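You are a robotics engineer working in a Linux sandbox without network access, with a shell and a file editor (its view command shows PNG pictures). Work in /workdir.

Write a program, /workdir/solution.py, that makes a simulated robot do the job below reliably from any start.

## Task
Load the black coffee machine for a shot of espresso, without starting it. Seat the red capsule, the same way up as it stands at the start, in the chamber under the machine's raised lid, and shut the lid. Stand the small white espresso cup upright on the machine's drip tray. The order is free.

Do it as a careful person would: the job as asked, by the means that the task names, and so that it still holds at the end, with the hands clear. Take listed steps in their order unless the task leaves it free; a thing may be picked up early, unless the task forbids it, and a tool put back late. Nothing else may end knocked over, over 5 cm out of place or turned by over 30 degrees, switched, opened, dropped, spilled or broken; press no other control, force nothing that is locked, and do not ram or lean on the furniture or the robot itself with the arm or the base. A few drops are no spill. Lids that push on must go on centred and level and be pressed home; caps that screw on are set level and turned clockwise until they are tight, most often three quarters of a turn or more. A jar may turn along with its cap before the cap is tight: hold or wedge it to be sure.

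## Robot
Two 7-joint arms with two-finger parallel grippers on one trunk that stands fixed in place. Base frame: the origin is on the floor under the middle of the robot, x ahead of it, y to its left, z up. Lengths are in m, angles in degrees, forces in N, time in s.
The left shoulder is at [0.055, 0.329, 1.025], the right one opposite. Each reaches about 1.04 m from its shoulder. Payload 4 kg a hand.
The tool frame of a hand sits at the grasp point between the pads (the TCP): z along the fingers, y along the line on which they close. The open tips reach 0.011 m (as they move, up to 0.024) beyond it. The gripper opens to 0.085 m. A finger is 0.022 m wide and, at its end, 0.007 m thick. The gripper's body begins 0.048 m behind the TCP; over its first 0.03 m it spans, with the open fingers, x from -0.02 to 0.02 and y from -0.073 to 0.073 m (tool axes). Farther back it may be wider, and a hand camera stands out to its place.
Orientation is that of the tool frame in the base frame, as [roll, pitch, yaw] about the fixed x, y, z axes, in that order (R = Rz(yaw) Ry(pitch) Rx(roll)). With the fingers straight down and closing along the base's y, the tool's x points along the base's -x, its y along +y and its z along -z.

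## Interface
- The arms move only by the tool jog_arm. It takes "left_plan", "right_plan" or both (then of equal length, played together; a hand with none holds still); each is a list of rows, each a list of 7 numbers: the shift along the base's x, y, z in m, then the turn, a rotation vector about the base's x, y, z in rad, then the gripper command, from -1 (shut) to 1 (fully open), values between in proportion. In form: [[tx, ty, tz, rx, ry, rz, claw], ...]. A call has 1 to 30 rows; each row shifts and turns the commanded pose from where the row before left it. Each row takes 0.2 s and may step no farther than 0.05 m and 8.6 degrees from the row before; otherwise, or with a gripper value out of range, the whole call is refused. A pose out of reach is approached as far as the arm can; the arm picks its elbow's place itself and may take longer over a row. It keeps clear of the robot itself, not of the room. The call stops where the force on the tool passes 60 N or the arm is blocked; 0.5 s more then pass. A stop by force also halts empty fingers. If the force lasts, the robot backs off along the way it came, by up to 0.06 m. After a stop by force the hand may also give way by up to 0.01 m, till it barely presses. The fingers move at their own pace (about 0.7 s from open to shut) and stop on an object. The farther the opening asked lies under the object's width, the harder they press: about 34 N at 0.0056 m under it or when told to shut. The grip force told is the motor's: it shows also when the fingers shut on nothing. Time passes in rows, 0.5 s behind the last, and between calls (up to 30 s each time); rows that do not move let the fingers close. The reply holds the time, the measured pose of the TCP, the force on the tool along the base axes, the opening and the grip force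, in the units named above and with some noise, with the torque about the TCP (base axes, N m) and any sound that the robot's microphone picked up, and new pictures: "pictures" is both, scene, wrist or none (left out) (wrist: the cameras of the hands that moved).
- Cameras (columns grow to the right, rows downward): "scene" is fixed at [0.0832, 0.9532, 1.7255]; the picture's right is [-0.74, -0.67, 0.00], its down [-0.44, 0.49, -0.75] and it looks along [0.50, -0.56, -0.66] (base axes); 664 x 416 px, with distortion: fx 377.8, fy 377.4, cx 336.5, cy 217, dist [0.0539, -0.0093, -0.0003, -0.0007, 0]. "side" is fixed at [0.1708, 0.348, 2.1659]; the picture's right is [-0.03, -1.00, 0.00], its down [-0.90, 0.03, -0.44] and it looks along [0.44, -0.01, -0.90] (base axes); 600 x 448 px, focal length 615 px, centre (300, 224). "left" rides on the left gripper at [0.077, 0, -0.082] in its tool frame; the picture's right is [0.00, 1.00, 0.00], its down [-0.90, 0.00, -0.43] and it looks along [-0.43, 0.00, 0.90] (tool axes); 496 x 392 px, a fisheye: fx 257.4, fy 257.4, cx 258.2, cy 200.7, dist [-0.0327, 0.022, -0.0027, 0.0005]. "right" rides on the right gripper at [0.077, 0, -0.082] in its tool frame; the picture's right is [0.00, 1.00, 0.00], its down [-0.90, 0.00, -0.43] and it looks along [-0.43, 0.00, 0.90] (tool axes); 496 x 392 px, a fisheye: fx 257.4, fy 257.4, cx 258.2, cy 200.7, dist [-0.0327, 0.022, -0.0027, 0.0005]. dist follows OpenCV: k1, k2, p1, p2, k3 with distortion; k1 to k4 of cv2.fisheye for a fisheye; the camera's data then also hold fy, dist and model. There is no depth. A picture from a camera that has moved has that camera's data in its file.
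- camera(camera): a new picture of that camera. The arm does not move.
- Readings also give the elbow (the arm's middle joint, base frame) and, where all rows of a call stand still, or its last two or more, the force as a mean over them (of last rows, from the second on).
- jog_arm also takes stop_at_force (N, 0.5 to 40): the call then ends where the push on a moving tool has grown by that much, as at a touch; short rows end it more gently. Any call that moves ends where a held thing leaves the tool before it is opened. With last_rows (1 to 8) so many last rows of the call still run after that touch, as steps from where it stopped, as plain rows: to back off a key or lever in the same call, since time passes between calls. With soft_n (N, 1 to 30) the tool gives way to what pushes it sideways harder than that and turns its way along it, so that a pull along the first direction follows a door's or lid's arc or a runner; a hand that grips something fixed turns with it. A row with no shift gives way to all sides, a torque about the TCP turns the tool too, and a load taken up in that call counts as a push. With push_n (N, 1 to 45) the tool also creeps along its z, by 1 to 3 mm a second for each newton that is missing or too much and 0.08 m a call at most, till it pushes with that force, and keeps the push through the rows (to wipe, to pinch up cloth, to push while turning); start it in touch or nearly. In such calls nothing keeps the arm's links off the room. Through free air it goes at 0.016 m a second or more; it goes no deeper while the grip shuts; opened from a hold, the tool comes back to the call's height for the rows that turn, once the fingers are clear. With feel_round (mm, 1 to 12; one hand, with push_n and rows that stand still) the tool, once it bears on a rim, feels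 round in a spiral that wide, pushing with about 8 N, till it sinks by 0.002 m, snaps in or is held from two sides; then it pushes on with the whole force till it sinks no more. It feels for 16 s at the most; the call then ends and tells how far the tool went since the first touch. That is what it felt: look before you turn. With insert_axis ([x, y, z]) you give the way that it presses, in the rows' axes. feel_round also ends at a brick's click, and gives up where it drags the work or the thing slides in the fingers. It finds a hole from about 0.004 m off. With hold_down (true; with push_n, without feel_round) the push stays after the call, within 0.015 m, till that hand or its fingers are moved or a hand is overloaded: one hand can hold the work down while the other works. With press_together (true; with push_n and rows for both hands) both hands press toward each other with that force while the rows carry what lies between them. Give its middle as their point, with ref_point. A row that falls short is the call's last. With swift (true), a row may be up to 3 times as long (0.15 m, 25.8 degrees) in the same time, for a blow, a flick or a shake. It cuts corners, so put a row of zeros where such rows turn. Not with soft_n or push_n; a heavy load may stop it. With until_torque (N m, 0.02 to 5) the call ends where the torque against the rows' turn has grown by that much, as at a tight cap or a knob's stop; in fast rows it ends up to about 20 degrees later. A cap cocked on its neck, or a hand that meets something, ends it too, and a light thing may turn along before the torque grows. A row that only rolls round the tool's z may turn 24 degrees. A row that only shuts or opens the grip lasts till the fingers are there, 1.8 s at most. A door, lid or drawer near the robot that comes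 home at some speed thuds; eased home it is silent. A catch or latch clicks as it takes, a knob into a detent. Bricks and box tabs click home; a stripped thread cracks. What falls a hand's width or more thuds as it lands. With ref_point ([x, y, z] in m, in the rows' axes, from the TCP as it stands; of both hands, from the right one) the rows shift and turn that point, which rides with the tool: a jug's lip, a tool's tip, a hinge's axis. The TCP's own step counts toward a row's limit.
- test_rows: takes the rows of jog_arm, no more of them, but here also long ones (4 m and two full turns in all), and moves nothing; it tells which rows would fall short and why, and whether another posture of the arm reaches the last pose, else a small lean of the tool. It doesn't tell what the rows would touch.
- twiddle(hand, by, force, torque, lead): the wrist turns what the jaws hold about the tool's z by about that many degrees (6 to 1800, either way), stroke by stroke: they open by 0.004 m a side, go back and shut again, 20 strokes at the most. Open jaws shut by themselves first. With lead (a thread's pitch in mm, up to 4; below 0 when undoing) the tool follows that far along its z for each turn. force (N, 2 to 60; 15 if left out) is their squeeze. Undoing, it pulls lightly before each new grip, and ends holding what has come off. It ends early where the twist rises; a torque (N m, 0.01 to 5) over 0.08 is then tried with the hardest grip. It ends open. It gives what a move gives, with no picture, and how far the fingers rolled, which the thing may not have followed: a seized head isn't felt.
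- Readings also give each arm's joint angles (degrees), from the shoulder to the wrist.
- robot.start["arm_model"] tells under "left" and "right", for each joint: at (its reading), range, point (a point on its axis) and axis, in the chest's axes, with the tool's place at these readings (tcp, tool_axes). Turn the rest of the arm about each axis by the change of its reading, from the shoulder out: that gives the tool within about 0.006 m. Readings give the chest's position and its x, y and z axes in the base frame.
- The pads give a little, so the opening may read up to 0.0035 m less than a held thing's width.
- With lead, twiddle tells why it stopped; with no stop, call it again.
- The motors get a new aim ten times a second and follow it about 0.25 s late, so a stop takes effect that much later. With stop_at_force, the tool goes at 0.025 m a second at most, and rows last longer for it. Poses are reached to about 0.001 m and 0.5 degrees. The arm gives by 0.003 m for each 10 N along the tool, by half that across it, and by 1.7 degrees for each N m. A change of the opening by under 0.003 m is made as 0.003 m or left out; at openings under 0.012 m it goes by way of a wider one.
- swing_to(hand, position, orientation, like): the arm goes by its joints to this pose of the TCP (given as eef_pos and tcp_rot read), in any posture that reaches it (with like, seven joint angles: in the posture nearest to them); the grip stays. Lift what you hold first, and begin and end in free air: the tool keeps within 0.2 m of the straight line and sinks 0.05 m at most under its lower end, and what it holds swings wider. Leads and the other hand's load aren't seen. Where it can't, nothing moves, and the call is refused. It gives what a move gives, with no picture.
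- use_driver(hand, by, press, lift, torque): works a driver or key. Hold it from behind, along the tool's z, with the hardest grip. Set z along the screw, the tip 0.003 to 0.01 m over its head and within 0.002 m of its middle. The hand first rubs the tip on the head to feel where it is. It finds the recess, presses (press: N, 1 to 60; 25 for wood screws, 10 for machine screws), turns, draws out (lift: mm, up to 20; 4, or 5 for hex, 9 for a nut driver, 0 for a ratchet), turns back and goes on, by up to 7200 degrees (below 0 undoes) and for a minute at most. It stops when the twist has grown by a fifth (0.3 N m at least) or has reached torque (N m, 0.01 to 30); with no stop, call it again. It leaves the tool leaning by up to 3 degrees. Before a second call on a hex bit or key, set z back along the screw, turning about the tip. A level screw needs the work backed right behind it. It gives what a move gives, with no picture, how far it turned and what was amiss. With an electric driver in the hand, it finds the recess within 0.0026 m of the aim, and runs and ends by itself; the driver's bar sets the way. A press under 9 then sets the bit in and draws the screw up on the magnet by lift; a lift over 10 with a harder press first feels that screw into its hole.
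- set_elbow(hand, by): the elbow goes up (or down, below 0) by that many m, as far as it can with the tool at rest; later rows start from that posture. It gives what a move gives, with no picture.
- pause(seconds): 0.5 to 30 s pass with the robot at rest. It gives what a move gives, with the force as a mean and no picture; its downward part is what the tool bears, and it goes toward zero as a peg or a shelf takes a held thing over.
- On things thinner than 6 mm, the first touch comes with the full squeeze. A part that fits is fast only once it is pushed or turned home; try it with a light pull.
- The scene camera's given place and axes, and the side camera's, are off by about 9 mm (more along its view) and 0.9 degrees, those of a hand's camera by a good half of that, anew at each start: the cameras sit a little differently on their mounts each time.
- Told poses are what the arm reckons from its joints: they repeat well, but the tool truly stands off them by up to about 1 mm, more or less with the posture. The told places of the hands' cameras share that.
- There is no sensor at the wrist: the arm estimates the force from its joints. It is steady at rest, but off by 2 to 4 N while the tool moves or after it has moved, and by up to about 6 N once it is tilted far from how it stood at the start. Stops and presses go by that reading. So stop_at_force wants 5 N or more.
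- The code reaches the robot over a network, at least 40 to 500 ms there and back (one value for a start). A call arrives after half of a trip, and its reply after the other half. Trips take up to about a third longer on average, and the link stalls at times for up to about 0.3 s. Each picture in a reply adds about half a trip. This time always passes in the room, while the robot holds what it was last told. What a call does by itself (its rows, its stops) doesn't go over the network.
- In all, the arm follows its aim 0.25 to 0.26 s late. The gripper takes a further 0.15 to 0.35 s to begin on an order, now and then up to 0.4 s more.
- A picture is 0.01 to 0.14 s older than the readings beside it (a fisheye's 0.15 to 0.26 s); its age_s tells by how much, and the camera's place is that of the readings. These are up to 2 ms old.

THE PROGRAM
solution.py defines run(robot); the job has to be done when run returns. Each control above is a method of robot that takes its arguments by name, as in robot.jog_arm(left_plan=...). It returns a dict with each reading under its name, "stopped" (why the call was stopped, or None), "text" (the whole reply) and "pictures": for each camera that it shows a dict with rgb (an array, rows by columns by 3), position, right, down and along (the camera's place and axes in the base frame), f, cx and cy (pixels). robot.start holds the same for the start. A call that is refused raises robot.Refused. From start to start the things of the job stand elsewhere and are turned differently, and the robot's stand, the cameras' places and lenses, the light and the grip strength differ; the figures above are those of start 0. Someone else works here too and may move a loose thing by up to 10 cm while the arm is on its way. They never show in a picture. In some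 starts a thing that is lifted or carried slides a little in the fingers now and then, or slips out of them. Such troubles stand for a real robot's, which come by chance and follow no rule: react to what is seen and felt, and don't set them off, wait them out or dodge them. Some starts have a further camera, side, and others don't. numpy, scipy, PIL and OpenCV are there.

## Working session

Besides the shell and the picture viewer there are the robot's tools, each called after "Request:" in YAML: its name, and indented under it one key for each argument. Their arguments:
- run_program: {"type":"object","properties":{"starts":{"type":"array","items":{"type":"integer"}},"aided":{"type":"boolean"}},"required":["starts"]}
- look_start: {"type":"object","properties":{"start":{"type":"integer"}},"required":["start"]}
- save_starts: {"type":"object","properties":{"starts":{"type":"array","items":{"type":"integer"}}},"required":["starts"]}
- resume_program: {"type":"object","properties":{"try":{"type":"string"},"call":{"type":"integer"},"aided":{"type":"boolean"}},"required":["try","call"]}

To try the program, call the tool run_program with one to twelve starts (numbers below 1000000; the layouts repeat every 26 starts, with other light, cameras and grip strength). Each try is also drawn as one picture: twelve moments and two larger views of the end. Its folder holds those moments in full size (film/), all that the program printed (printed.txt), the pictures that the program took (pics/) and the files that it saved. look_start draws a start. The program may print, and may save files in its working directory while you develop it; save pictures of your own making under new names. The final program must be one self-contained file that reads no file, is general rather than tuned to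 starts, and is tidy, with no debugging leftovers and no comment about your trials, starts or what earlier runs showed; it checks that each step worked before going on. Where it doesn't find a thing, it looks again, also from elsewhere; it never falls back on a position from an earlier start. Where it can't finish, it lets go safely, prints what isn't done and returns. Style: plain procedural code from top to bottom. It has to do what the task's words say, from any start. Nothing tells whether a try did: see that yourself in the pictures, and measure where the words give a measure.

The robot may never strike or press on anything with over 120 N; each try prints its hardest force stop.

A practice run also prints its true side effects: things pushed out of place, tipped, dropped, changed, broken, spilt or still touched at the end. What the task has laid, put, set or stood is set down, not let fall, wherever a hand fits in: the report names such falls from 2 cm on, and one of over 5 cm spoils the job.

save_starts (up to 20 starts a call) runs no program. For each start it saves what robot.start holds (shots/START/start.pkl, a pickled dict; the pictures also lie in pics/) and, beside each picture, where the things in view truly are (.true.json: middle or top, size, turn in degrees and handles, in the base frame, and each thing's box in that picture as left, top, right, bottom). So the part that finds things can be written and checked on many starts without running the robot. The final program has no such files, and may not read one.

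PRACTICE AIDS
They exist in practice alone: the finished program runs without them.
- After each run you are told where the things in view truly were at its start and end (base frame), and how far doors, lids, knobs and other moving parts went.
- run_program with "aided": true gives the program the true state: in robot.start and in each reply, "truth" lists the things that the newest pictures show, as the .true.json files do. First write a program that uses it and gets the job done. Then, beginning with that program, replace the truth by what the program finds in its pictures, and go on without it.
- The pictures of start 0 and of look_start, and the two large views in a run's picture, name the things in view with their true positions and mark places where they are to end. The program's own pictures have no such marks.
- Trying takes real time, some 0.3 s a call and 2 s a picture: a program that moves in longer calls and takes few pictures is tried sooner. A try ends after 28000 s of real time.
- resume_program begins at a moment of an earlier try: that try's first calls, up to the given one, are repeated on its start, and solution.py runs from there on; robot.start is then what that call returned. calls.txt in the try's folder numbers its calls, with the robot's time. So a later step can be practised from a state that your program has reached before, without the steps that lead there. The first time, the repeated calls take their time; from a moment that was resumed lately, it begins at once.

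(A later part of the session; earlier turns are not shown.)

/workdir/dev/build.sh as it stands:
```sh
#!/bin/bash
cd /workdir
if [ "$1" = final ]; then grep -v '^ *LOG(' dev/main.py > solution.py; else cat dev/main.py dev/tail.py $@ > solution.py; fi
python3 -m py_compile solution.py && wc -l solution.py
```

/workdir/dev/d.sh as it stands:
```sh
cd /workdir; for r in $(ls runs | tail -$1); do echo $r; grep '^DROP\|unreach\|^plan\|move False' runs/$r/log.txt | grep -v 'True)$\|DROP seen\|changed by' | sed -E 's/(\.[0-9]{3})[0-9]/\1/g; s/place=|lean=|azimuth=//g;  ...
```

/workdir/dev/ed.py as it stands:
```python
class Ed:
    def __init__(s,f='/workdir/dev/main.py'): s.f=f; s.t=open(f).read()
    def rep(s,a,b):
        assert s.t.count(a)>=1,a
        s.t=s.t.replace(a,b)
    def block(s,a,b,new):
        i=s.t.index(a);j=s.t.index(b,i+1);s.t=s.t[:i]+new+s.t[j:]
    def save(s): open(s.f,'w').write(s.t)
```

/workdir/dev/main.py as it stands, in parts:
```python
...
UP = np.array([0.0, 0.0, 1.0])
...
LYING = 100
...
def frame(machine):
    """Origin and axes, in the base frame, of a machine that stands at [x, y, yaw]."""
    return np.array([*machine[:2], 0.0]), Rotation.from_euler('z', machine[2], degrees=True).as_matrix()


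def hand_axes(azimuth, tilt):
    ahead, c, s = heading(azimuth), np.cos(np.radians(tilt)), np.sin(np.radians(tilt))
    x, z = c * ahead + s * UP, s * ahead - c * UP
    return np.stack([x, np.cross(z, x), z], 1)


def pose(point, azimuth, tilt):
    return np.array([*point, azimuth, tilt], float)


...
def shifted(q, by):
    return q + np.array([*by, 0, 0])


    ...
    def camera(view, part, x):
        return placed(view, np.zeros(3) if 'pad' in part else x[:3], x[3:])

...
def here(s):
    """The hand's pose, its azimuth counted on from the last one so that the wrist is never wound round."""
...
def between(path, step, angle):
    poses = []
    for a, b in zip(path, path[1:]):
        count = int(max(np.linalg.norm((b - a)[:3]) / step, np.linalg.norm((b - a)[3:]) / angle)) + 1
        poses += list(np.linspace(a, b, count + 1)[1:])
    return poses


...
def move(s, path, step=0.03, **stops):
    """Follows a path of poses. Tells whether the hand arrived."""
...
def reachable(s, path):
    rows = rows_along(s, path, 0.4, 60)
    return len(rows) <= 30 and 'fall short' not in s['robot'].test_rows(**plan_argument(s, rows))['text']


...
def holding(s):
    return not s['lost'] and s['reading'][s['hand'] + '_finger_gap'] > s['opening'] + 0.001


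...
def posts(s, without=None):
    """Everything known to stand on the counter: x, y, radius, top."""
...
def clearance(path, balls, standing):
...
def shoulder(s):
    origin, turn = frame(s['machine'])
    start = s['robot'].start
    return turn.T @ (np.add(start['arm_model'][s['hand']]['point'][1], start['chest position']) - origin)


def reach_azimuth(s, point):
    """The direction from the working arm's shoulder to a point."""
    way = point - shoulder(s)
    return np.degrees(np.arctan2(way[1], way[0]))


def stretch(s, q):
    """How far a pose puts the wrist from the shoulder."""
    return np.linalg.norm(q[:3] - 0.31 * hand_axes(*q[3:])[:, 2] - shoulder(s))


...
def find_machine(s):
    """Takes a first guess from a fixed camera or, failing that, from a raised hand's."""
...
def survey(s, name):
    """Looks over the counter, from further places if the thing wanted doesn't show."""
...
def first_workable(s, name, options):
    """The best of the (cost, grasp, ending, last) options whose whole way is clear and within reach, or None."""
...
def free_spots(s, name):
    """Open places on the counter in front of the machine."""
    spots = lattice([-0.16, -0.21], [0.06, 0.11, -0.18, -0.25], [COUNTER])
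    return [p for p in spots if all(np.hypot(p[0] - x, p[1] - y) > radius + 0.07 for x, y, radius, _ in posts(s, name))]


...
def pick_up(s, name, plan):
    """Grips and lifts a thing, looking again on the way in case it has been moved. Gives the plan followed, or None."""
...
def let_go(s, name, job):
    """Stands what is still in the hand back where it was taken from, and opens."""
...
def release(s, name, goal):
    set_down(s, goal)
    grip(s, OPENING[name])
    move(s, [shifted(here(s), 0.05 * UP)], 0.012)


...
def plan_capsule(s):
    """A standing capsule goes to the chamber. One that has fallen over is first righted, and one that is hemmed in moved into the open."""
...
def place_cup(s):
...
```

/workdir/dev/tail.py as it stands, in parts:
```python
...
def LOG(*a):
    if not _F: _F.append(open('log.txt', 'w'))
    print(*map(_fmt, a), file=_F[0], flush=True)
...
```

Request:
run_program:
  starts: [14,1,11,15,23]
  aided: true

```text
start 14: the program ran to its end; ended at 253 s after 191 calls; force stops 0; side effects: coffee capsule was dropped, not set down; picture: runs/026_start14/film.png
truly, at the start (base frame, m): coffee capsule middle [0.703, -0.109, 0.933], turned -145.0 degrees; capsule chamber top [0.849, -0.312, 1.11], turned -45.0 degrees; capsule lid middle [0.874, -0.337, 1.195], turned to 62.0 degrees (shut 0.0, open 80.0); espresso cup middle [0.574, -0.314, 0.949], turned -28.0 degrees; coffee machine drip tray top [0.843, -0.305, 0.936], turned -45.0 degrees; hob power key middle [0.374, -0.508, 0.926], slid to -0.0 (shut 0.0, open 0.002); hob minus key middle [0.346, -0.537, 0.926], slid to -0.0 (shut 0.0, open 0.002); hob plus key middle [0.317, -0.565, 0.926], slid to -0.0 (shut 0.0, open 0.002); oven mode dial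 middle [0.374, -0.423, 0.82], turned to 0.0 degrees (shut 0.0, open 270.0); hob one zone key middle [0.275, -0.607, 0.926], slid to -0.0 (shut 0.0, open 0.002); coffee capsule middle [0.682, -0.23, 0.933], turned -45.0 degrees; hob two zone key middle [0.247, -0.636, 0.926], slid to -0.0 (shut 0.0, open 0.002); used capsule pot middle [0.739, -0.392, 0.995], turned -45.0 degrees; hob three zone key middle [0.218, -0.664, 0.926], slid to -0.0 (shut 0.0, open 0.002); hob four zone key middle [0.19, -0.692, 0.926], slid to -0.0 (shut 0.0, open 0.002)
truly, at the end (base frame, m): coffee capsule middle [0.872, -0.182, 0.936], turned -161.0 degrees; capsule chamber top [0.849, -0.312, 1.11], turned -45.0 degrees; capsule lid middle [0.874, -0.337, 1.195], turned to 62.0 degrees (shut 0.0, open 80.0); espresso cup middle [0.858, -0.301, 0.965], turned 3.0 degrees; coffee machine drip tray top [0.843, -0.305, 0.936], turned -45.0 degrees; coffee capsule middle [0.682, -0.23, 0.933], turned -45.0 degrees; used capsule pot middle [0.739, -0.392, 0.995], turned -45.0 degrees; microwave power dial middle [0.981, -0.095, 1.114], turned to 180.0 degrees (shut 0.0, open 180.0)
truly, parts that move: capsule lid turns from 0 (shut) to 80 (open) degrees: 62 at the start, 62 to 62 on the way, 62 at the end; hob power key slides from 0 (shut) to 2 (open) mm: -0 at the start, -0 to -0 on the way, -0 at the end; hob minus key slides from 0 (shut) to 2 (open) mm: -0 at the start, -0 to -0 on the way, -0 at the end; hob plus key slides from 0 (shut) to 2 (open) mm: -0 at the start, -0 to -0 on the way, -0 at the end; oven mode dial turns from 0 (shut) to 270 (open) degrees: 0 at the start, 0 to 0 on the way, 0 at the end; hob one zone key slides from 0 (shut) to 2 (open) mm: -0 at the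 start, -0 to -0 on the way, -0 at the end; hob two zone key slides from 0 (shut) to 2 (open) mm: -0 at the start, -0 to -0 on the way, -0 at the end; hob three zone key slides from 0 (shut) to 2 (open) mm: -0 at the start, -0 to -0 on the way, -0 at the end

start 1: the program ran to its end; ended at 172 s after 112 calls; force stops 0; side effects: coffee capsule on the floor; coffee capsule was dropped, not set down; picture: runs/026_start1/film.png
truly, at the start (base frame, m): coffee capsule middle [0.8, -0.276, 0.933], turned -109.0 degrees; capsule chamber top [0.849, -0.453, 1.11], turned -45.0 degrees; capsule lid middle [0.874, -0.478, 1.195], turned to 62.0 degrees (shut 0.0, open 80.0); espresso cup middle [0.571, -0.556, 0.949], turned -52.0 degrees; coffee machine drip tray top [0.843, -0.447, 0.936], turned -45.0 degrees; coffee capsule middle [0.682, -0.371, 0.933], turned -45.0 degrees; hob power key middle [0.374, -0.65, 0.926], slid to -0.0 (shut 0.0, open 0.002); oven mode dial middle [0.374, -0.565, 0.82], turned to 0.0 degrees (shut 0.0, open 270.0); hob minus key middle [0.346, -0.678, 0.926], slid to -0.0 (shut 0.0, open 0.002); hob plus key middle [0.317, -0.706, 0.926], slid to -0.0 (shut 0.0, open 0.002); used capsule pot middle [0.739, -0.534, 0.995], turned -45.0 degrees
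truly, at the end (base frame, m): coffee capsule middle [-0.394, -0.713, 0.016], turned 85.0 degrees; capsule chamber top [0.849, -0.453, 1.11], turned -45.0 degrees; capsule lid middle [0.874, -0.478, 1.195], turned to 62.0 degrees (shut 0.0, open 80.0); espresso cup middle [0.571, -0.556, 0.949], turned -52.0 degrees; coffee machine drip tray top [0.843, -0.447, 0.936], turned -45.0 degrees; used capsule pot middle [0.739, -0.534, 0.995], turned -45.0 degrees; coffee capsule middle [0.68, -0.378, 0.933], turned -47.0 degrees; hob power key middle [0.374, -0.65, 0.926], slid to -0.0 (shut 0.0, open 0.002); kitchen roll middle [0.799, -0.658, 1.04], turned -45.0 degrees; hob minus key middle [0.346, -0.678, 0.926], slid to -0.0 (shut 0.0, open 0.002); hob plus key middle [0.317, -0.706, 0.926], slid to -0.0 (shut 0.0, open 0.002); coffee key middle [0.919, -0.523, 1.137], slid to -0.0 (shut 0.0, open 0.002); oven mode dial middle [0.374, -0.565, 0.82], turned to 0.0 degrees (shut 0.0, open 270.0); kitchen roll holder middle [0.799, -0.658, 1.057], turned -45.0 degrees; spatula middle [0.849, -0.758, 1.082], turned -180.0 degrees
truly, parts that move: capsule lid turns from 0 (shut) to 80 (open) degrees: 62 at the start, 62 to 62 on the way, 62 at the end; hob power key slides from 0 (shut) to 2 (open) mm: -0 at the start, -0 to -0 on the way, -0 at the end; oven mode dial turns from 0 (shut) to 270 (open) degrees: 0 at the start, 0 to 0 on the way, 0 at the end; hob minus key slides from 0 (shut) to 2 (open) mm: -0 at the start, -0 to -0 on the way, -0 at the end; hob plus key slides from 0 (shut) to 2 (open) mm: -0 at the start, -0 to -0 on the way, -0 at the end; microwave power dial turns from 0 (shut) to 180 (open) degrees: 180 at the start, 180 to 180 on the way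, 180 at the end; microwave timer dial turns from 0 (shut) to 300 (open) degrees: -0 at the start, -0 to -0 on the way, -0 at the end; coffee key slides from 0 (shut) to 2 (open) mm: -0 at the start, -0 to -0 on the way, -0 at the end

start 11: the program ran to its end; ended at 98 s after 55 calls; force stops 0; side effects: coffee capsule on the floor; picture: runs/026_start11/film.png
truly, at the start (base frame, m): coffee capsule middle [0.784, -0.185, 0.933], turned 167.0 degrees; capsule chamber top [0.814, -0.347, 1.11], turned -45.0 degrees; capsule lid middle [0.839, -0.372, 1.195], turned to 62.0 degrees (shut 0.0, open 80.0); espresso cup middle [0.575, -0.385, 0.949], turned -61.0 degrees; coffee machine drip tray top [0.808, -0.341, 0.936], turned -45.0 degrees; hob power key middle [0.339, -0.544, 0.926], slid to -0.0 (shut 0.0, open 0.002); hob minus key middle [0.31, -0.572, 0.926], slid to -0.0 (shut 0.0, open 0.002); oven mode dial middle [0.338, -0.459, 0.82], turned to 0.0 degrees (shut 0.0, open 270.0); coffee capsule middle [0.647, -0.265, 0.933], turned -45.0 degrees; hob plus key middle [0.282, -0.6, 0.926], slid to -0.0 (shut 0.0, open 0.002); used capsule pot middle [0.704, -0.428, 0.995], turned -45.0 degrees; hob one zone key middle [0.24, -0.643, 0.926], slid to -0.0 (shut 0.0, open 0.002); hob two zone key middle [0.211, -0.671, 0.926], slid to -0.0 (shut 0.0, open 0.002)
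truly, at the end (base frame, m): coffee capsule middle [0.645, -0.038, 0.013], turned 91.0 degrees; capsule chamber top [0.814, -0.347, 1.11], turned -45.0 degrees; capsule lid middle [0.839, -0.372, 1.195], turned to 62.0 degrees (shut 0.0, open 80.0); espresso cup middle [0.575, -0.385, 0.949], turned -61.0 degrees; coffee machine drip tray top [0.808, -0.341, 0.936], turned -45.0 degrees; used capsule pot middle [0.704, -0.428, 0.995], turned -45.0 degrees; coffee capsule middle [0.647, -0.265, 0.933], turned -45.0 degrees; kitchen roll middle [0.764, -0.552, 1.04], turned -45.0 degrees; coffee key middle [0.884, -0.417, 1.137], slid to -0.0 (shut 0.0, open 0.002); oven mode dial middle [0.338, -0.459, 0.82], turned to 0.0 degrees (shut 0.0, open 270.0); kitchen roll holder middle [0.764, -0.552, 1.057], turned -45.0 degrees; spatula middle [0.813, -0.652, 1.082], turned -180.0 degrees
truly, parts that move: capsule lid turns from 0 (shut) to 80 (open) degrees: 62 at the start, 62 to 62 on the way, 62 at the end; hob power key slides from 0 (shut) to 2 (open) mm: -0 at the start, -0 to -0 on the way, -0 at the end; hob minus key slides from 0 (shut) to 2 (open) mm: -0 at the start, -0 to -0 on the way, -0 at the end; oven mode dial turns from 0 (shut) to 270 (open) degrees: 0 at the start, 0 to 0 on the way, 0 at the end; hob plus key slides from 0 (shut) to 2 (open) mm: -0 at the start, -0 to -0 on the way, -0 at the end; hob one zone key slides from 0 (shut) to 2 (open) mm: -0 at the start, -0 to -0 on the way, -0 at the end; hob two zone key slides from 0 (shut) to 2 (open) mm: -0 at the start, -0 to -0 on the way, -0 at the end; microwave power dial turns from 0 (shut) to 180 (open) degrees: 180 at the start, 180 to 180 on the way, 180 at the end

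start 15: the program ran to its end; ended at 192 s after 107 calls; force stops 0; side effects: none; picture: runs/026_start15/film.png
truly, at the start (base frame, m): coffee capsule middle [0.675, -0.204, 0.933], turned -114.0 degrees; capsule chamber top [0.779, -0.383, 1.11], turned -45.0 degrees; capsule lid middle [0.804, -0.408, 1.195], turned to 62.0 degrees (shut 0.0, open 80.0); espresso cup middle [0.528, -0.515, 0.949], turned -74.0 degrees; coffee machine drip tray top [0.772, -0.376, 0.936], turned -45.0 degrees; coffee capsule middle [0.612, -0.301, 0.933], turned -45.0 degrees; hob power key middle [0.303, -0.579, 0.926], slid to -0.0 (shut 0.0, open 0.002); used capsule pot middle [0.668, -0.463, 0.995], turned -45.0 degrees; hob minus key middle [0.275, -0.607, 0.926], slid to -0.0 (shut 0.0, open 0.002); oven mode dial middle [0.303, -0.494, 0.82], turned to 0.0 degrees (shut 0.0, open 270.0); hob plus key middle [0.247, -0.636, 0.926], slid to -0.0 (shut 0.0, open 0.002); hob one zone key middle [0.204, -0.678, 0.926], slid to -0.0 (shut 0.0, open 0.002); kitchen roll middle [0.728, -0.587, 1.04], turned -45.0 degrees
truly, at the end (base frame, m): coffee capsule middle [0.863, -0.346, 0.936], turned 48.0 degrees; capsule chamber top [0.779, -0.383, 1.11], turned -45.0 degrees; capsule lid middle [0.804, -0.408, 1.195], turned to 62.0 degrees (shut 0.0, open 80.0); espresso cup middle [0.764, -0.383, 0.965], turned -79.0 degrees; coffee machine drip tray top [0.772, -0.376, 0.936], turned -45.0 degrees; coffee capsule middle [0.612, -0.301, 0.933], turned -45.0 degrees; used capsule pot middle [0.668, -0.463, 0.995], turned -45.0 degrees; microwave power dial middle [0.91, -0.165, 1.114], turned to 180.0 degrees (shut 0.0, open 180.0)
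truly, parts that move: capsule lid turns from 0 (shut) to 80 (open) degrees: 62 at the start, 62 to 62 on the way, 62 at the end; hob power key slides from 0 (shut) to 2 (open) mm: -0 at the start, -0 to -0 on the way, -0 at the end; hob minus key slides from 0 (shut) to 2 (open) mm: -0 at the start, -0 to -0 on the way, -0 at the end; oven mode dial turns from 0 (shut) to 270 (open) degrees: 0 at the start, 0 to 0 on the way, 0 at the end; hob plus key slides from 0 (shut) to 2 (open) mm: -0 at the start, -0 to -0 on the way, -0 at the end; hob one zone key slides from 0 (shut) to 2 (open) mm: -0 at the start, -0 to -0 on the way, -0 at the end; microwave power dial turns from 0 (shut) to 180 (open) degrees: 180 at the start, 180 to 180 on the way, 180 at the end; microwave timer dial turns from 0 (shut) to 300 (open) degrees: -0 at the start, -0 to -0 on the way, -0 at the end

start 23: the program ran to its end; ended at 118 s after 79 calls; force stops 0; side effects: coffee capsule on the floor; picture: runs/026_start23/film.png
truly, at the start (base frame, m): coffee capsule middle [0.867, -0.109, 0.933], turned -163.0 degrees; capsule chamber top [0.849, -0.312, 1.11], turned -45.0 degrees; capsule lid middle [0.874, -0.337, 1.195], turned to 62.0 degrees (shut 0.0, open 80.0); espresso cup middle [0.628, -0.303, 0.949], turned 72.0 degrees; coffee machine drip tray top [0.843, -0.305, 0.936], turned -45.0 degrees; hob power key middle [0.374, -0.508, 0.926], slid to -0.0 (shut 0.0, open 0.002); hob minus key middle [0.346, -0.537, 0.926], slid to -0.0 (shut 0.0, open 0.002); hob plus key middle [0.317, -0.565, 0.926], slid to -0.0 (shut 0.0, open 0.002); oven mode dial middle [0.374, -0.423, 0.82], turned to 0.0 degrees (shut 0.0, open 270.0); hob one zone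 key middle [0.275, -0.607, 0.926], slid to -0.0 (shut 0.0, open 0.002); coffee capsule middle [0.682, -0.23, 0.933], turned -45.0 degrees; hob two zone key middle [0.247, -0.636, 0.926], slid to -0.0 (shut 0.0, open 0.002); used capsule pot middle [0.739, -0.392, 0.995], turned -45.0 degrees; hob three zone key middle [0.218, -0.664, 0.926], slid to -0.0 (shut 0.0, open 0.002); hob four zone key middle [0.19, -0.692, 0.926], slid to -0.0 (shut 0.0, open 0.002)
truly, at the end (base frame, m): coffee capsule middle [0.613, 0.005, 0.013], turned -35.0 degrees; capsule chamber top [0.849, -0.312, 1.11], turned -45.0 degrees; capsule lid middle [0.874, -0.337, 1.195], turned to 62.0 degrees (shut 0.0, open 80.0); espresso cup middle [0.628, -0.303, 0.949], turned 72.0 degrees; coffee machine drip tray top [0.843, -0.305, 0.936], turned -45.0 degrees; used capsule pot middle [0.739, -0.392, 0.995], turned -45.0 degrees; coffee capsule middle [0.682, -0.23, 0.933], turned -45.0 degrees; hob power key middle [0.374, -0.508, 0.926], slid to -0.0 (shut 0.0, open 0.002); kitchen roll middle [0.799, -0.516, 1.04], turned -45.0 degrees; hob minus key middle [0.346, -0.537, 0.926], slid to -0.0 (shut 0.0, open 0.002); hob plus key middle [0.317, -0.565, 0.926], slid to -0.0 (shut 0.0, open 0.002); coffee key middle [0.919, -0.382, 1.137], slid to -0.0 (shut 0.0, open 0.002); oven mode dial middle [0.374, -0.423, 0.82], turned to 0.0 degrees (shut 0.0, open 270.0); kitchen roll holder middle [0.799, -0.516, 1.057], turned -45.0 degrees; spatula middle [0.849, -0.616, 1.082], turned -180.0 degrees
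truly, parts that move: capsule lid turns from 0 (shut) to 80 (open) degrees: 62 at the start, 62 to 62 on the way, 62 at the end; hob power key slides from 0 (shut) to 2 (open) mm: -0 at the start, -0 to -0 on the way, -0 at the end; hob minus key slides from 0 (shut) to 2 (open) mm: -0 at the start, -0 to -0 on the way, -0 at the end; hob plus key slides from 0 (shut) to 2 (open) mm: -0 at the start, -0 to -0 on the way, -0 at the end; oven mode dial turns from 0 (shut) to 270 (open) degrees: 0 at the start, 0 to 0 on the way, 0 at the end; hob one zone key slides from 0 (shut) to 2 (open) mm: -0 at the start, -0 to -0 on the way, -0 at the end; hob two zone key slides from 0 (shut) to 2 (open) mm: -0 at the start, -0 to -0 on the way, -0 at the end; hob three zone key slides from 0 (shut) to 2 (open) mm: -0 at the start, -0 to -0 on the way, -0 at the end
```

```bash
cd /workdir; bash dev/d.sh 5
```

```text
026_start1
  1 DROP -> ([-0.111,0.032,0.933] 0)
  2   unreachable [-0.169,0.023,0.985,-55.046,5.0]
  2 DROP -> ([-0.094,0.054,0.933] 0)
  1   unreachable [-0.142,0.021,0.985,-93.167,15.0]
  2 DROP -> ([-0.171,0.085,0.933] 0)
  1   move False [-0.22,0.14,1.21,-3.838,45.0] err [-11.0,-36.8,-0.8,2.2,-0.7]  [25,55,-28,2,71,101,-56] (-0.5 -0.1 -1.1) 0.085 166.6 
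  1 DROP gone ([-0.696,-1.063,0.016] 100)
026_start11
  1 DROP -> ([-0.119,0.071,0.933] 0)
  1   move False [-0.187,0.036,1.015,-71.489,5.0] err [23.7,10.8,-1.7,42.2,21.5]  [23,67,29,2,0,110,-86] (-0.2 2.8 -3.7) 0.029 70.0 
  1 DROP -> ([-0.339,0.099,0.013] 0)
  2   move False [-0.33,0.14,1.21,19.56,35.0] err [-1.2,-9.8,-0.3,0.1,0.7]  [41,52,27,2,6,106,-50] (-1.5 2.4 -2.9) 0.084 83.8 
  1 DROP gone ([-0.339,0.099,0.013] 0)
026_start14
  4   unreachable [-0.122,0.051,0.985,93.457,5.0]
  1   move False [-0.174,0.044,1.015,74.226,5.0] err [-4.8,-0.3,-1.2,-2.3,3.5]  [13,62,11,8,-13,100,14] (0.5 0.2 0.7) 0.030 34.8 
  1 DROP -> ([-0.162,0.092,0.933] 180)
  1 DROP no plan {[-0.160,0.090,0.92] 180 0} False
  1 DROP cup True
  1 plan capsule {[-0.159,0.090,0.92] 180 0} ([-0.171,0.084,0.953,30.0,60.0] [-0.162,-0.180,0.952,20.796,8.0] False)
  1 DROP stood True ([-0.155,-0.179,0.936] 100)
  1 plan capsule {[-0.153,-0.179,0.92] 100 -150} ([-0.167,-0.187,0.947,30.0,60.0] [-0.156,-0.248,0.960,20.796,-10.0] False)
  1 DROP stood True ([-0.158,-0.25,0.933] 0)
  2   unreachable [-0.178,0.053,0.985,-24.266,5.0]
  2 DROP -> ([-0.091,0.064,0.933] 0)
  1   unreachable [-0.163,0.059,0.985,-85.603,15.0]
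  2 DROP -> ([-0.187,0.015,0.933] 0)
  7   unreachable [-0.176,0.082,0.985,115.796,5.0]
  1 DROP -> ([-0.076,0.108,0.936] 100)
  1 DROP no plan {[-0.075,0.107,0.92] 100 170} True
026_start15
  1   unreachable [-0.161,0.039,0.985,-77.197,15.0]
  1 DROP -> ([-0.195,0.047,0.933] 0)
  1   unreachable [-0.127,0.048,0.985,-81.600,15.0]
  1 DROP -> ([-0.167,0.024,0.933] 0)
  1   move False [-0.169,0.045,1.015,-81.785,5.0] err [-4.6,-25.0,-4.0,101.4,47.3] 4 (right hand): the held thing left the tool; the comma 
  1 DROP -> ([-0.165,0.022,0.933] 0)
  1 DROP -> ([0.034,0.087,0.936] 100)
  1 DROP no plan {[0.046,0.086,0.92] 0 0} False
  1 DROP cup True
  1 DROP no plan {[0.047,0.086,0.92] 0 0} True
026_start23
  1   unreachable [-0.133,0.074,0.985,-42.816,15.0]
  1   move False [-0.153,0.095,1.015,48.424,15.0] err [1.0,2.7,-1.1,-0.9,3.6]  [17,66,39,2,-35,94,-11] (-0.9 1.1 0.4) 0.029 37.1 
  1 DROP -> ([-0.256,0.002,0.936] 100)
  1 plan capsule {[-0.256,0.002,0.92] 100 40} ([-0.252,0.005,0.950,40.0,5.0] [-0.166,0.057,0.953,20.819,66.0] False)
  1 DROP stood True ([-0.161,0.06,0.933] 0)
  2   unreachable [-0.182,0.025,0.985,-87.627,5.0]
  1 DROP -> ([-0.391,0.058,0.013] 180)
  2   move False [-0.33,0.14,1.21,20.819,35.0] err [-6.6,-46.8,-0.8,0.0,2.5]  [42,53,35,1,0,104,-49] (-1.8 0.1 -1.2) 0.085 105.7 
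  1 DROP gone ([-0.391,0.058,0.013] 180)
```

```bash
cd /workdir/dev; cat > /tmp/e4.py <<'EOF'
from ed import Ed
e=Ed()
e.block("    # A hold: a point on the capsule's axis","def held_capsule",'''    # A hold: its cost, a point on the capsule's axis, where that lies on the pads, the hand's azimuth, its tilt before and after.
    edge, tip, face = [-0.011, 0, 0.013], [0, 0, 0.023], [0, 0, 0.015]
    if lean == LYING:
        for azimuth in towards + np.array([-360, 0, 360]):
            holds += [(0, 0.008, edge, azimuth, -10, 63), (15, 0.008, edge, azimuth, 5, 66), (30, 0.008, edge, azimuth, 15, 70),
                      (0, 0.009, tip, azimuth + 180, 60, -10), (15, 0.009, tip, azimuth + 180, 66, 6)]
    for azimuth in range(-90, 91, 15):
        if lean == 0:
            holds += [(300, 0.009, tip, azimuth, tilt, tilt) for tilt in (0, 20)]
        elif lean == LYING:
            askew = abs((towards - azimuth + 45) % 90 - 45)
            holds += [(300 + 4 * askew, 0.011, face, azimuth, tilt, tilt) for tilt in (25, 55)]
        else:
            holds += [(0, 0, face, azimuth, *tilts) for tilts in ((60, 8), (8, 63))]
    staged = []
    for spot in free_spots(s, 'capsule'):
        helps = np.linalg.norm(spot - shoulder(s)) < 0.66 and np.linalg.norm(spot - place) > 0.04
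        for cost, along, on_pads, azimuth, tilt, final_tilt in holds:
            point, turned = flange + along * axis, tilt != final_tilt
            grasp = pose(point - hand_axes(azimuth, tilt) @ on_pads, azimuth, tilt)
            goal = pose(spot + (0.018 if turned else point[2] - place[2]) * UP - hand_axes(s['front'], final_tilt) @ on_pads, s['front'], final_tilt)
            if (turned or helps) and abs(azimuth) < (250 if tilt <= 5 else 100):
                staged.append((cost, grasp, [shifted(goal, 0.05 * UP), shifted(goal, 0.01 * UP), goal], False))
    return first_workable(s, 'capsule', direct) or first_workable(s, 'capsule', staged)


''')
e.save()
EOF
PYTHONPATH=. python3 /tmp/e4.py; cat > x5.py <<'EOF'


def red_truth(s):
    o, M = frame(s['machine'])
    for t in s['robot'].camera(camera=s['hand'])['truth']:
        if t['name'] == 'coffee capsule':
            p = M.T @ (np.array(t['centre']) - o)
            if np.linalg.norm(p[:2] - [-.176, -.06]) > .01: return np.round(p, 3), t['tilt']


def run(robot):
    """Lays the capsule on its side at random places, gently, then lets the program recover."""
    rng = np.random.default_rng(int(robot.start['left_eef_pos'][0] * 1e4 + robot.start['pictures']['scene']['rgb'].sum()))
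    s = dict(robot=robot, reading=robot.start, hand=None, opening=0.085, click=False, lost=False, neighbours=[], cup=None, capsule=None, failed=[],
             azimuth={hand: 180 * np.sign(arm['at'][6] * arm['axis'][6][2]) for hand, arm in robot.start['arm_model'].items()})
    try:
        find_machine(s)
        fails, cupped = 0, False
        for k in range(18):
            if not survey(s, 'capsule'): LOG('DROP gone', red_truth(s)); return
            LOG('DROP seen', s['capsule'], red_truth(s))
            if not plan_capsule(s):
                LOG('DROP no plan', s['capsule'], cupped)
                if cupped: return
                cupped = True; LOG('DROP cup', place_cup(s)); continue
            job = pick_up(s, 'capsule', plan_capsule)
            if job is None:
                fails += 1; LOG('DROP pick failed')
                if fails > 3: return
            elif job['last']:
                for _ in range(300):
                    q = np.r_[rng.uniform(-.21, -.09), rng.uniform(-.02, .11) if rng.random() < .7 else rng.uniform(-.25, -.15), 0.96, s['front'] + rng.uniform(-170, 170), rng.choice([-15, -8])]
                    path = [shifted(here(s), .03 * UP), shifted(q, .05 * UP), shifted(q, .005 * UP)]
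                    if stretch(s, path[1]) < .715 and clearance(between(path, .02, 10), job['balls'], posts(s, 'capsule')) > .003 and reachable(s, path): break
                else: LOG('DROP nowhere'); return
                move(s, path, .02); release(s, 'capsule', q)
                LOG('DROP from', here(s), '->', red_truth(s), round(q[3]))
            else:
                ok = move(s, job['carry'], .018)
                if ok and holding(s): release(s, 'capsule', job['goal'])
                else: let_go(s, 'capsule', job)
                LOG('DROP stood', ok, red_truth(s))
    finally: pickle.dump(_pics, open('pics.pkl', 'wb'))
EOF
bash build.sh dev/x5.py; python3 - <<'EOF'
# offline coverage of the planner for a lying capsule (reach judged by stretch alone)
import sys,time; sys.path.insert(0,'/workdir/dev')
import main,numpy as np
from main import *
main.LOG=lambda *a:None
main.reachable=lambda s,p:max(main.stretch(s,q) for q in p)<.73
class R: pass
rng=np.random.default_rng(0)
for hand,machine,cup in (('right',[.849,-.312,-45],(-.011,0,.936)),('right',[.849,-.312,-45],(-.2,-.22,.92)),('left',[.821,.43,0],(-.19,-.25,.92))):
    r=R(); r.start={'arm_model':{hand:{'point':[0,[.055,.329*(1 if hand=='left' else -1),0]]}},'chest position':[0,0,1.025]}
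    s=dict(robot=r,hand=hand,machine=np.array(machine,float),failed=[],neighbours=[(-.021,-.134,.054,1.07),(-.176,-.06,.02,.946)],cup=dict(place=np.array(cup),azimuth=45,lean=0))
    s['front']=.45*reach_azimuth(s,np.zeros(3))
    main.here=lambda s:pose([-.36,-.06,1.21],s['front'],45)
    out=[];t=time.time()
    for k in range(40):
        p=np.r_[np.array([-.135,.04])+rng.normal(0,.035,2),.92]
        if p[0]>-.085: p[0]=-.085
        s['capsule']=dict(place=p,lean=100,azimuth=int(rng.integers(-18,18))*10)
        j=plan_capsule(s)
        out.append('-' if not j else 'R' if j['grasp'][4]!=j['goal'][4] else 't')
    print(hand,cup,''.join(out),round((time.time()-t)/40,2))
EOF
```

```text
1076 solution.py
right (-0.011, 0, 0.936) tRtRttRtRttRtRRttttttttttRttttRtRtRtRRtR 0.08
right (-0.2, -0.22, 0.92) ---R-----R-R------R--R----R---R--RRRRR-- 0.02
left (-0.19, -0.25, 0.92) RRRRRRRRRRtRRttRtRRtRRtRRRRRRRRRRtRRRRRR 0.06
```

```bash
cd /workdir; wc -l dev/main.py; sed -n 1,330p dev/main.py
```

```text
986 dev/main.py
"""Load the capsule coffee machine: red capsule into the chamber, cup onto the drip tray, lid shut.

Once the machine is found, places are given in its frame: the origin lies on the floor under the chamber,
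x runs toward the machine's back, y to the left, z up. A pose of the hand is [x, y, z, azimuth, tilt]:
the fingers close level, point toward the azimuth and are tilted up from straight down, the camera on top.
"""
import cv2
import numpy as np
from scipy.ndimage import map_coordinates
from scipy.optimize import least_squares
from scipy.spatial.transform import Rotation

UP = np.array([0.0, 0.0, 1.0])
COUNTER, TRAY_TOP, CHAMBER_FLOOR, HEAD_TOP = 0.92, 0.936, 1.11, 1.1385
MOUTH = 0.0205
HINGE = np.array([0.061, 0.0, 1.146])
SHUT_TAB_TOP = 1.1505

# Round things: radius at the foot, radius at the top, height.
CUP, POT, CAPSULE = (0.025, 0.030, 0.057), (0.046, 0.052, 0.15), (0.0175, 0.012, 0.026)
HANDLE = np.array([[.038, .047], [.048, .046], [.057, .040], [.061, .030], [.056, .020], [.046, .014]])
CAPSULE_PARTS = [(0.018, 0.011, 0.026), (0.018, 0.0143, 0.019)]
LYING = 100

# Boxes that the hand keeps out of: x from, x to, y from, y to, z from, z to.
KEEP_OUT = np.array([
    [-0.061, 0.05, -0.064, 0.064, 0.80, 0.936],  # drip tray
    [-0.036, 0.05, -0.048, 0.048, 1.07, 1.139],  # brewing head
    [-0.018, 0.00, -0.009, 0.009, 1.05, 1.070],  # spout
    [0.000, 0.06, -0.042, 0.042, 1.20, 1.260],   # raised lid
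    [0.046, 0.35, -0.300, 0.064, 0.80, 1.200],   # body and the back of the counter
    [-0.080, 0.35, 0.190, 0.700, 0.80, 1.240],   # microwave
    [0.015, 0.35, -0.220, 0.900, 1.34, 2.000],   # wall cupboard
    [-0.900, 0.35, -1.500, 1.000, 0.80, 0.922],  # counter
])
MOUNT_SPREAD = np.array([0.004, 0.004, 0.005, 0.008, 0.008, 0.008])

# Finger openings: to reach round a thing and to hold it. The tapered capsule is held only lightly.
OPENING = {'cup': 0.085, 'capsule': 0.06}
SQUEEZE = {'cup': 0.05, 'capsule': 0.026}
CUP_TILT, CAPSULE_TILT = 66, 57


# ---------------------------------------------------------------- geometry

def heading(azimuth):
    return np.array([np.cos(np.radians(azimuth)), np.sin(np.radians(azimuth)), 0.0])


def wrap(angle):
    return (angle + 180) % 360 - 180


def lattice(*values):
    return np.stack(np.meshgrid(*values, indexing='ij'), -1).reshape(-1, len(values)).astype(float)


def frame(machine):
    """Origin and axes, in the base frame, of a machine that stands at [x, y, yaw]."""
    return np.array([*machine[:2], 0.0]), Rotation.from_euler('z', machine[2], degrees=True).as_matrix()


def hand_axes(azimuth, tilt):
    ahead, c, s = heading(azimuth), np.cos(np.radians(tilt)), np.sin(np.radians(tilt))
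    x, z = c * ahead + s * UP, s * ahead - c * UP
    return np.stack([x, np.cross(z, x), z], 1)


def pose(point, azimuth, tilt):
    return np.array([*point, azimuth, tilt], float)


def tip_pose(point, azimuth, tilt):
    """The pose that puts the lower corner of the nearly shut fingertips at a point."""
    return pose(point - hand_axes(azimuth, tilt) @ [-0.011, 0, 0.023], azimuth, tilt)


def shifted(q, by):
    return q + np.array([*by, 0, 0])


# ---------------------------------------------------------------- pictures

def ramp(x, none, full):
    return np.clip((x - none) / (full - none), 0, 1)


def prepare(picture):
    """Adds soft colour classes to a picture, with brightness taken relative to the wooden counter."""
    r, g, b = cv2.GaussianBlur(picture['rgb'].astype(np.float32) / 255, (0, 0), 0.7).transpose(2, 0, 1)
    warmth = (r - b) / (r + 0.05)
    wood = ramp(warmth, 0.3, 0.45) * ramp((g - b) / (np.abs(r - b) + 0.02), 0.25, 0.4)
    level = np.percentile(r[wood > 0.5], 75) if (wood > 0.5).sum() > 500 else 0.8
    bright = np.maximum(np.maximum(r, g), b) / level
    redness = r - np.maximum(g, b) - np.abs(g - b)
    return dict(picture, bright=bright, shade=np.log(bright + 0.04), blue=b / level, redness=redness / level,
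                wood=wood * ramp(bright, 0.3, 0.5), dark=ramp(bright, 0.55, 0.35),
                grey=ramp(b / level, 0.15, 0.35) * ramp(warmth, 0.6, 0.4),
                white=ramp(b / level, 0.35, 0.55) * ramp(warmth, 0.5, 0.35),
                red=ramp(redness / (r + 0.06), 0.17, 0.27), teal=ramp((g - r) / (g + 0.15), 0.12, 0.25))


def placed(view, machine, mount):
    """Puts a view's camera into the machine's frame, corrected for how it sits on its mount."""
    origin, turn = frame(machine)
    axes = np.stack([view['right'], view['down'], view['along']], 1)
    return dict(view, eye=turn.T @ (view['position'] + axes @ mount[:3] - origin),
                axes=turn.T @ axes @ Rotation.from_rotvec(mount[3:]).as_matrix())


def project(view, points):
    x, y, z = np.moveaxis((points - view['eye']) @ view['axes'], -1, 0)
    k = view.get('dist', np.zeros(5))
    if view.get('model') == 'fisheye':
        r = np.hypot(x, y) + 1e-12
        angle = np.arctan2(r, z)
        scale = angle / r * np.polyval([*k[::-1], 1], angle ** 2)
    else:
        z = np.maximum(z, 1e-3)
        scale = np.polyval([k[4], k[1], k[0], 1], np.minimum((x * x + y * y) / z ** 2, 1.5)) / z
    return np.stack([view['cx'] + view['f'] * scale * x, view['cy'] + view.get('fy', view['f']) * scale * y], -1)


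def sample(image, pixels, outside=0.0):
    return map_coordinates(image, [pixels[..., 1], pixels[..., 0]], order=1, cval=outside)


def share(view, kind, points):
    """How much of each set of points shows a colour class."""
    return sample(view[kind], project(view, points)).mean(-1)


def best_shift(image, pixels, normals, reach):
    """The shift of an outline at which the image rises most across it."""
    shifts = lattice(*[np.arange(-reach, reach + 1)] * 2)[:, None]
    rise = sample(image, pixels + shifts + 2 * normals, np.nan) - sample(image, pixels + shifts - 2 * normals, np.nan)
    return shifts[np.nan_to_num(np.clip(rise, -0.8, 0.8)).mean(1).argmax(), 0]


def edges(image, pixels, normals, reach):
    """The steepest rise of the image along each normal: where it lies and how steep it is."""
    t = np.arange(-reach - 1, reach + 1.01, 0.25)
    line = pixels[:, None] + t[:, None] * normals[:, None]
    aside = (normals[:, ::-1] * [1, -1])[:, None]
    profile = np.mean([sample(image, line + k * aside, np.nan) for k in (-1, 0, 1)], 0)
    rise = np.nan_to_num(profile[:, 8:] - profile[:, :-8])
    peak, index = rise.max(1), rise.argmax(1)
    weight = np.maximum(rise - 0.7 * peak[:, None], 0) * (np.abs(np.arange(rise.shape[1]) - index[:, None]) < 7) + 1e-9
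    offset = weight @ t[4:-4] / weight.sum(1)
    return pixels + normals * offset[:, None], peak * (index > 0) * (index < rise.shape[1] - 1)


def settle(misses, start, prior, spread):
    """Robust least squares on misses in pixels, drawn lightly toward a prior."""
    x = start
    for scale in (3.0, 0.8):
        def cost(x):
            m = misses(x) / scale
            return np.r_[scale * np.sign(m) * np.sqrt(np.log1p(m * m)), 1.5 * (x - prior) / spread]
        x = least_squares(cost, x, x_scale=spread).x
    return x


# ---------------------------------------------------------------- finding the machine

def machine_match(view, spots, yaw):
    """How much the picture looks like a dark tray, head and body with a silver side on bare wood."""
    turn = frame([0, 0, yaw])[1]
    score = 1.0
    for kind, points in (('dark', lattice([-.053, -.035], [-.056, -.04], [TRAY_TOP])),
                         ('dark', lattice([-.053, -.035], [.056, .04], [TRAY_TOP])),
                         ('dark', lattice([-.025, .02], [-.035, .035], [HEAD_TOP])),
                         ('dark', lattice([-.034], [-.035, 0, .035], [1.08, 1.12])),
                         ('dark', lattice([.046], [-.035, .035], [.96, 1.0])),
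                         ('wood', lattice([-.075, -.09], [-.06, -.02, .02, .06], [COUNTER])),
                         ('wood', lattice([-.055, -.02, .015, .05], [.082], [COUNTER])),
                         ('wood', lattice([-.06, -.045, -.03], [-.08], [COUNTER]))):
        score = score * (0.05 + 0.95 * share(view, kind, spots[:, None] + points @ turn.T))
    side = (view['eye'] - spots) @ turn[:, 1]
    panel = lattice([.08, .16], [0], [.98, 1.04, 1.1]) @ turn.T + (spots + 0.061 * np.sign(side)[:, None] * turn[:, 1])[:, None]
    return score * np.where(np.abs(side) > 0.2, 0.1 + 0.9 * share(view, 'grey', panel), 0.7)


def search_machine(view, guess, spans):
    """The best [x, y, yaw] for the machine within spans of a guess, and its score."""
    view = placed(view, np.zeros(3), np.zeros(6))
    for steps in ([0.01, 0.01, 8], [0.004, 0.004, 2]):
        xs, ys, yaws = [middle + np.arange(-span, span + step / 2, step) for middle, span, step in zip(guess, spans, steps)]
        spots = lattice(xs, ys, [0])
        score = np.array([machine_match(view, spots, yaw) for yaw in yaws])
        weight = score * (score > 0.8 * score.max()) * (np.linalg.norm(spots - spots[score.max(0).argmax()], axis=1) < 0.05)
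        guess, spans = np.array([*(weight.sum(0) @ spots[:, :2]), weight.sum(1) @ yaws]) / weight.sum(), [0.024, 0.024, 12]
    return guess, score.max()


def stroke(start, end, count, outward):
    """Points on a straight edge, each with the edge's direction and its brighter side."""
    return np.array([[p, np.subtract(end, start), outward] for p in np.linspace(start, end, count)])


def outline(view, part):
    """Edges of the chamber's mouth or the tray, or, in the tool's frame, of an open finger's pad."""
    if part == 'mouth':
        return np.vstack([stroke([x, -.014, HEAD_TOP], [x, .014, HEAD_TOP], 8, [x, 0, 0]) for x in (-.0196, .0214)]
                         + [stroke([-.014, k * MOUTH, HEAD_TOP], [.014, k * MOUTH, HEAD_TOP], 8, [0, k, 0]) for k in (-1, 1)])
    if part == 'tray':
        sides = [(k, COUNTER + 0.003 if k * view['eye'][1] > 0.064 else TRAY_TOP - 0.002) for k in (-1, 1)]
        return np.vstack([stroke([-.0584, -.052, COUNTER + 0.003], [-.0584, .052, COUNTER + 0.003], 12, [-1, 0, 0])]
                         + [stroke([-.05, k * .0644, z], [.03, k * .0644, z], 10, [0, k, 0]) for k, z in sides])
    k = 1 if part == 'right pad' else -1
    return np.vstack([stroke([-.008, k * .0429, .0126], [.006, k * .0429, .0126], 6, [0, 0, 1]),
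                      stroke([-.011, k * .0429, -.012], [-.011, k * .0429, .008], 6, [-1, 0, 0]),
                      stroke([.011, k * .0442, -.008], [.011, k * .0442, .006], 6, [1, 0, 0])])


def measure(view, part, reach):
    """Model points of a part whose edge shows in the picture, with the pixels and normals found for them."""
    points, along, outward = outline(view, part).transpose(1, 0, 2)
    pixels = project(view, points)
    normals = (project(view, points + 0.01 * along) - pixels)[:, ::-1] * [1, -1]
    normals *= (np.sign(((project(view, points + 0.001 * outward) - pixels) * normals).sum(1)) / np.linalg.norm(normals, axis=1))[:, None]
    found, rise = edges(view['bright'], pixels + best_shift(view['shade'], pixels, normals, reach), normals, 3)
    outer, inner = found + 3 * normals, found - 3 * normals
    good = (rise > 0) & (sample(view['shade'], outer) - sample(view['shade'], inner) > 0.25) & (sample(view['dark'], inner) > 0.5)
    if part in ('mouth', 'tray'):
        good &= sample(view['dark' if part == 'mouth' else 'wood'], outer) > 0.5
    return points[good], found[good], normals[good]


def fit_edges(jobs, start, spread, reach):
    """Fits [machine, mount] to (view, part) jobs. Also gives the number of edge points that agree."""
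    def camera(view, part, x):
        return placed(view, np.zeros(3) if 'pad' in part else x[:3], x[3:])

    def misses(x):
        return np.concatenate([((project(camera(*job, x), points) - found) * normals).sum(1)
                               for job, (points, found, normals) in zip(jobs, seen)])

    x = start
    for wide in (True, False):
        seen = [measure(camera(view, part, x), part, (28 if 'pad' in part else reach) if wide else 3) for view, part in jobs]
        x = settle(misses, x, start, spread)
    return x, int((np.abs(misses(x)) < 2).sum())


# ---------------------------------------------------------------- finding loose things

def solid(*sizes):
    """Points on the foot and top rims of round parts."""
    circle = np.array([heading(a) for a in range(0, 360, 6)])
    return np.vstack([rim for foot, top, height in sizes for rim in (foot * circle, top * circle + height * UP)])


def hull(view, points):
    return cv2.convexHull(project(view, points).astype(np.float32))


def round_score(view, kind, size, spots):
    """How well a round thing of a colour class would stand out from its surroundings at each spot."""
    foot, top, height = size
    ahead = (spots - view['eye']) * [1, 1, 0]
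    ahead /= np.linalg.norm(ahead, axis=1)[:, None] + 1e-9
    aside = np.cross(UP, ahead)

    def ring(radius, z, angles, kind=kind):
        a = np.radians(angles)[:, None]
        return share(view, kind, (spots + z * UP)[:, None] + radius * (np.cos(a) * ahead[:, None] + np.sin(a) * aside[:, None]))

    around, wide = np.arange(0, 360, 45), max(foot, top) + 0.007
    score = ring(top - 0.003, height, around) ** 2
    for inside in (ring(foot - 0.004, 0.002, around, 'wood'), *[ring(foot / 3, height / 2, around, k) for k in ('wood', 'dark')]):
        score = score * (1 - 0.4 * inside)
    for out in (ring(wide, height, [-40, 0, 40]), ring(foot + 0.012, 0, [140, 180, 220]),
                *[(ring(wide, height, [a]) + ring(wide, height / 3, [a])) / 2 for a in (-90, 90)]):
        score = score * (1 - 0.7 * out)
    return score


def fit_round(view, image, shape, foot, spread, reaches=(8, 3)):
    """Fits a standing round thing to its silhouette. Gives its foot and the share of the outline that agrees."""
    start = foot

    def misses(x):
        return ((project(view, points + x) - found) * normals).sum(1)[good]

    for reach in reaches:
        order = cv2.convexHull(project(view, shape + foot).astype(np.float32), returnPoints=False).ravel()
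        loop = shape[np.r_[order, order[0]]]
        length = np.r_[0, np.cumsum(np.linalg.norm(np.diff(project(view, loop + foot), axis=0), axis=1))]
        points = np.stack([np.interp(np.arange(48) * length[-1] / 48, length, axis) for axis in loop.T], 1)
        pixels = project(view, points + foot)
        normals = (np.roll(pixels, -1, 0) - np.roll(pixels, 1, 0))[:, ::-1] * [1, -1]
        normals *= (np.sign(((pixels - pixels.mean(0)) * normals).sum(1)) / np.linalg.norm(normals, axis=1))[:, None]
        found, rise = edges(-image, pixels, normals, reach)
        good = rise > 0.05
        foot = settle(misses, foot, start, np.array(spread))
    return foot, (np.abs(misses(foot)) < 1.5).sum() / 48


def handle_azimuth(view, foot, last):
    """The direction in which a white strip stands out from the cup's body; in doubt, the one last seen."""
    body, angles, scores = hull(view, solid(CUP) + foot), np.arange(-180, 180, 3), []
    for angle in angles:
        points = foot + HANDLE[:, :1] * heading(angle) + HANDLE[:, 1:] * UP
        points = points[[cv2.pointPolygonTest(body, tuple(p), True) < -2 for p in project(view, points).tolist()]]
        white = [sample(view['white'], project(view, points + d * heading(angle + 90))).sum() for d in (-.002, .002, -.014, .014)]
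        scores.append((sum(white[:2]) - 0.3 * sum(white[2:]) - max(white[2:])) / (len(points) + 1))
    scores = np.array(scores) + 0.01
    if last is not None:
        scores += 0.3 * ramp(np.abs(wrap(angles - last)), 40, 10)
    off = wrap(angles - angles[scores.argmax()])
    return wrap(angles[scores.argmax()] + off[(np.abs(off) < 25) & (scores >= 0.85 * scores.max())].mean())


def standing_spots(step):
    """Places on the counter round the machine, and on its tray."""
    spots = lattice(np.arange(-0.275, 0.03, step), np.arange(-0.46, 0.4, step), [COUNTER])
    tray = lattice(np.arange(-0.05, 0.025, step), np.arange(-0.05, 0.051, step), [TRAY_TOP])
    return np.vstack([spots[(spots[:, 0] < -0.07) | (np.abs(spots[:, 1]) > 0.075)], tray])


def find_cup(view, last=None):
    """The upright cup on the counter or the tray, with the direction of its handle, or None."""
    spots = standing_spots(0.003)
    score, guesses = round_score(view, 'white', CUP, spots), [last['place']] if last else []
    for _ in range(4):
        guesses.append(spots[score.argmax()])
        score = score * (np.linalg.norm(spots - guesses[-1], axis=1) > 0.02)
    foot, agree = max((fit_round(view, view['blue'], solid(CUP), guess, [0.01, 0.01, 1e-5]) for guess in guesses), key=lambda fit: fit[1])
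    LOG('cup', foot, agree)
```

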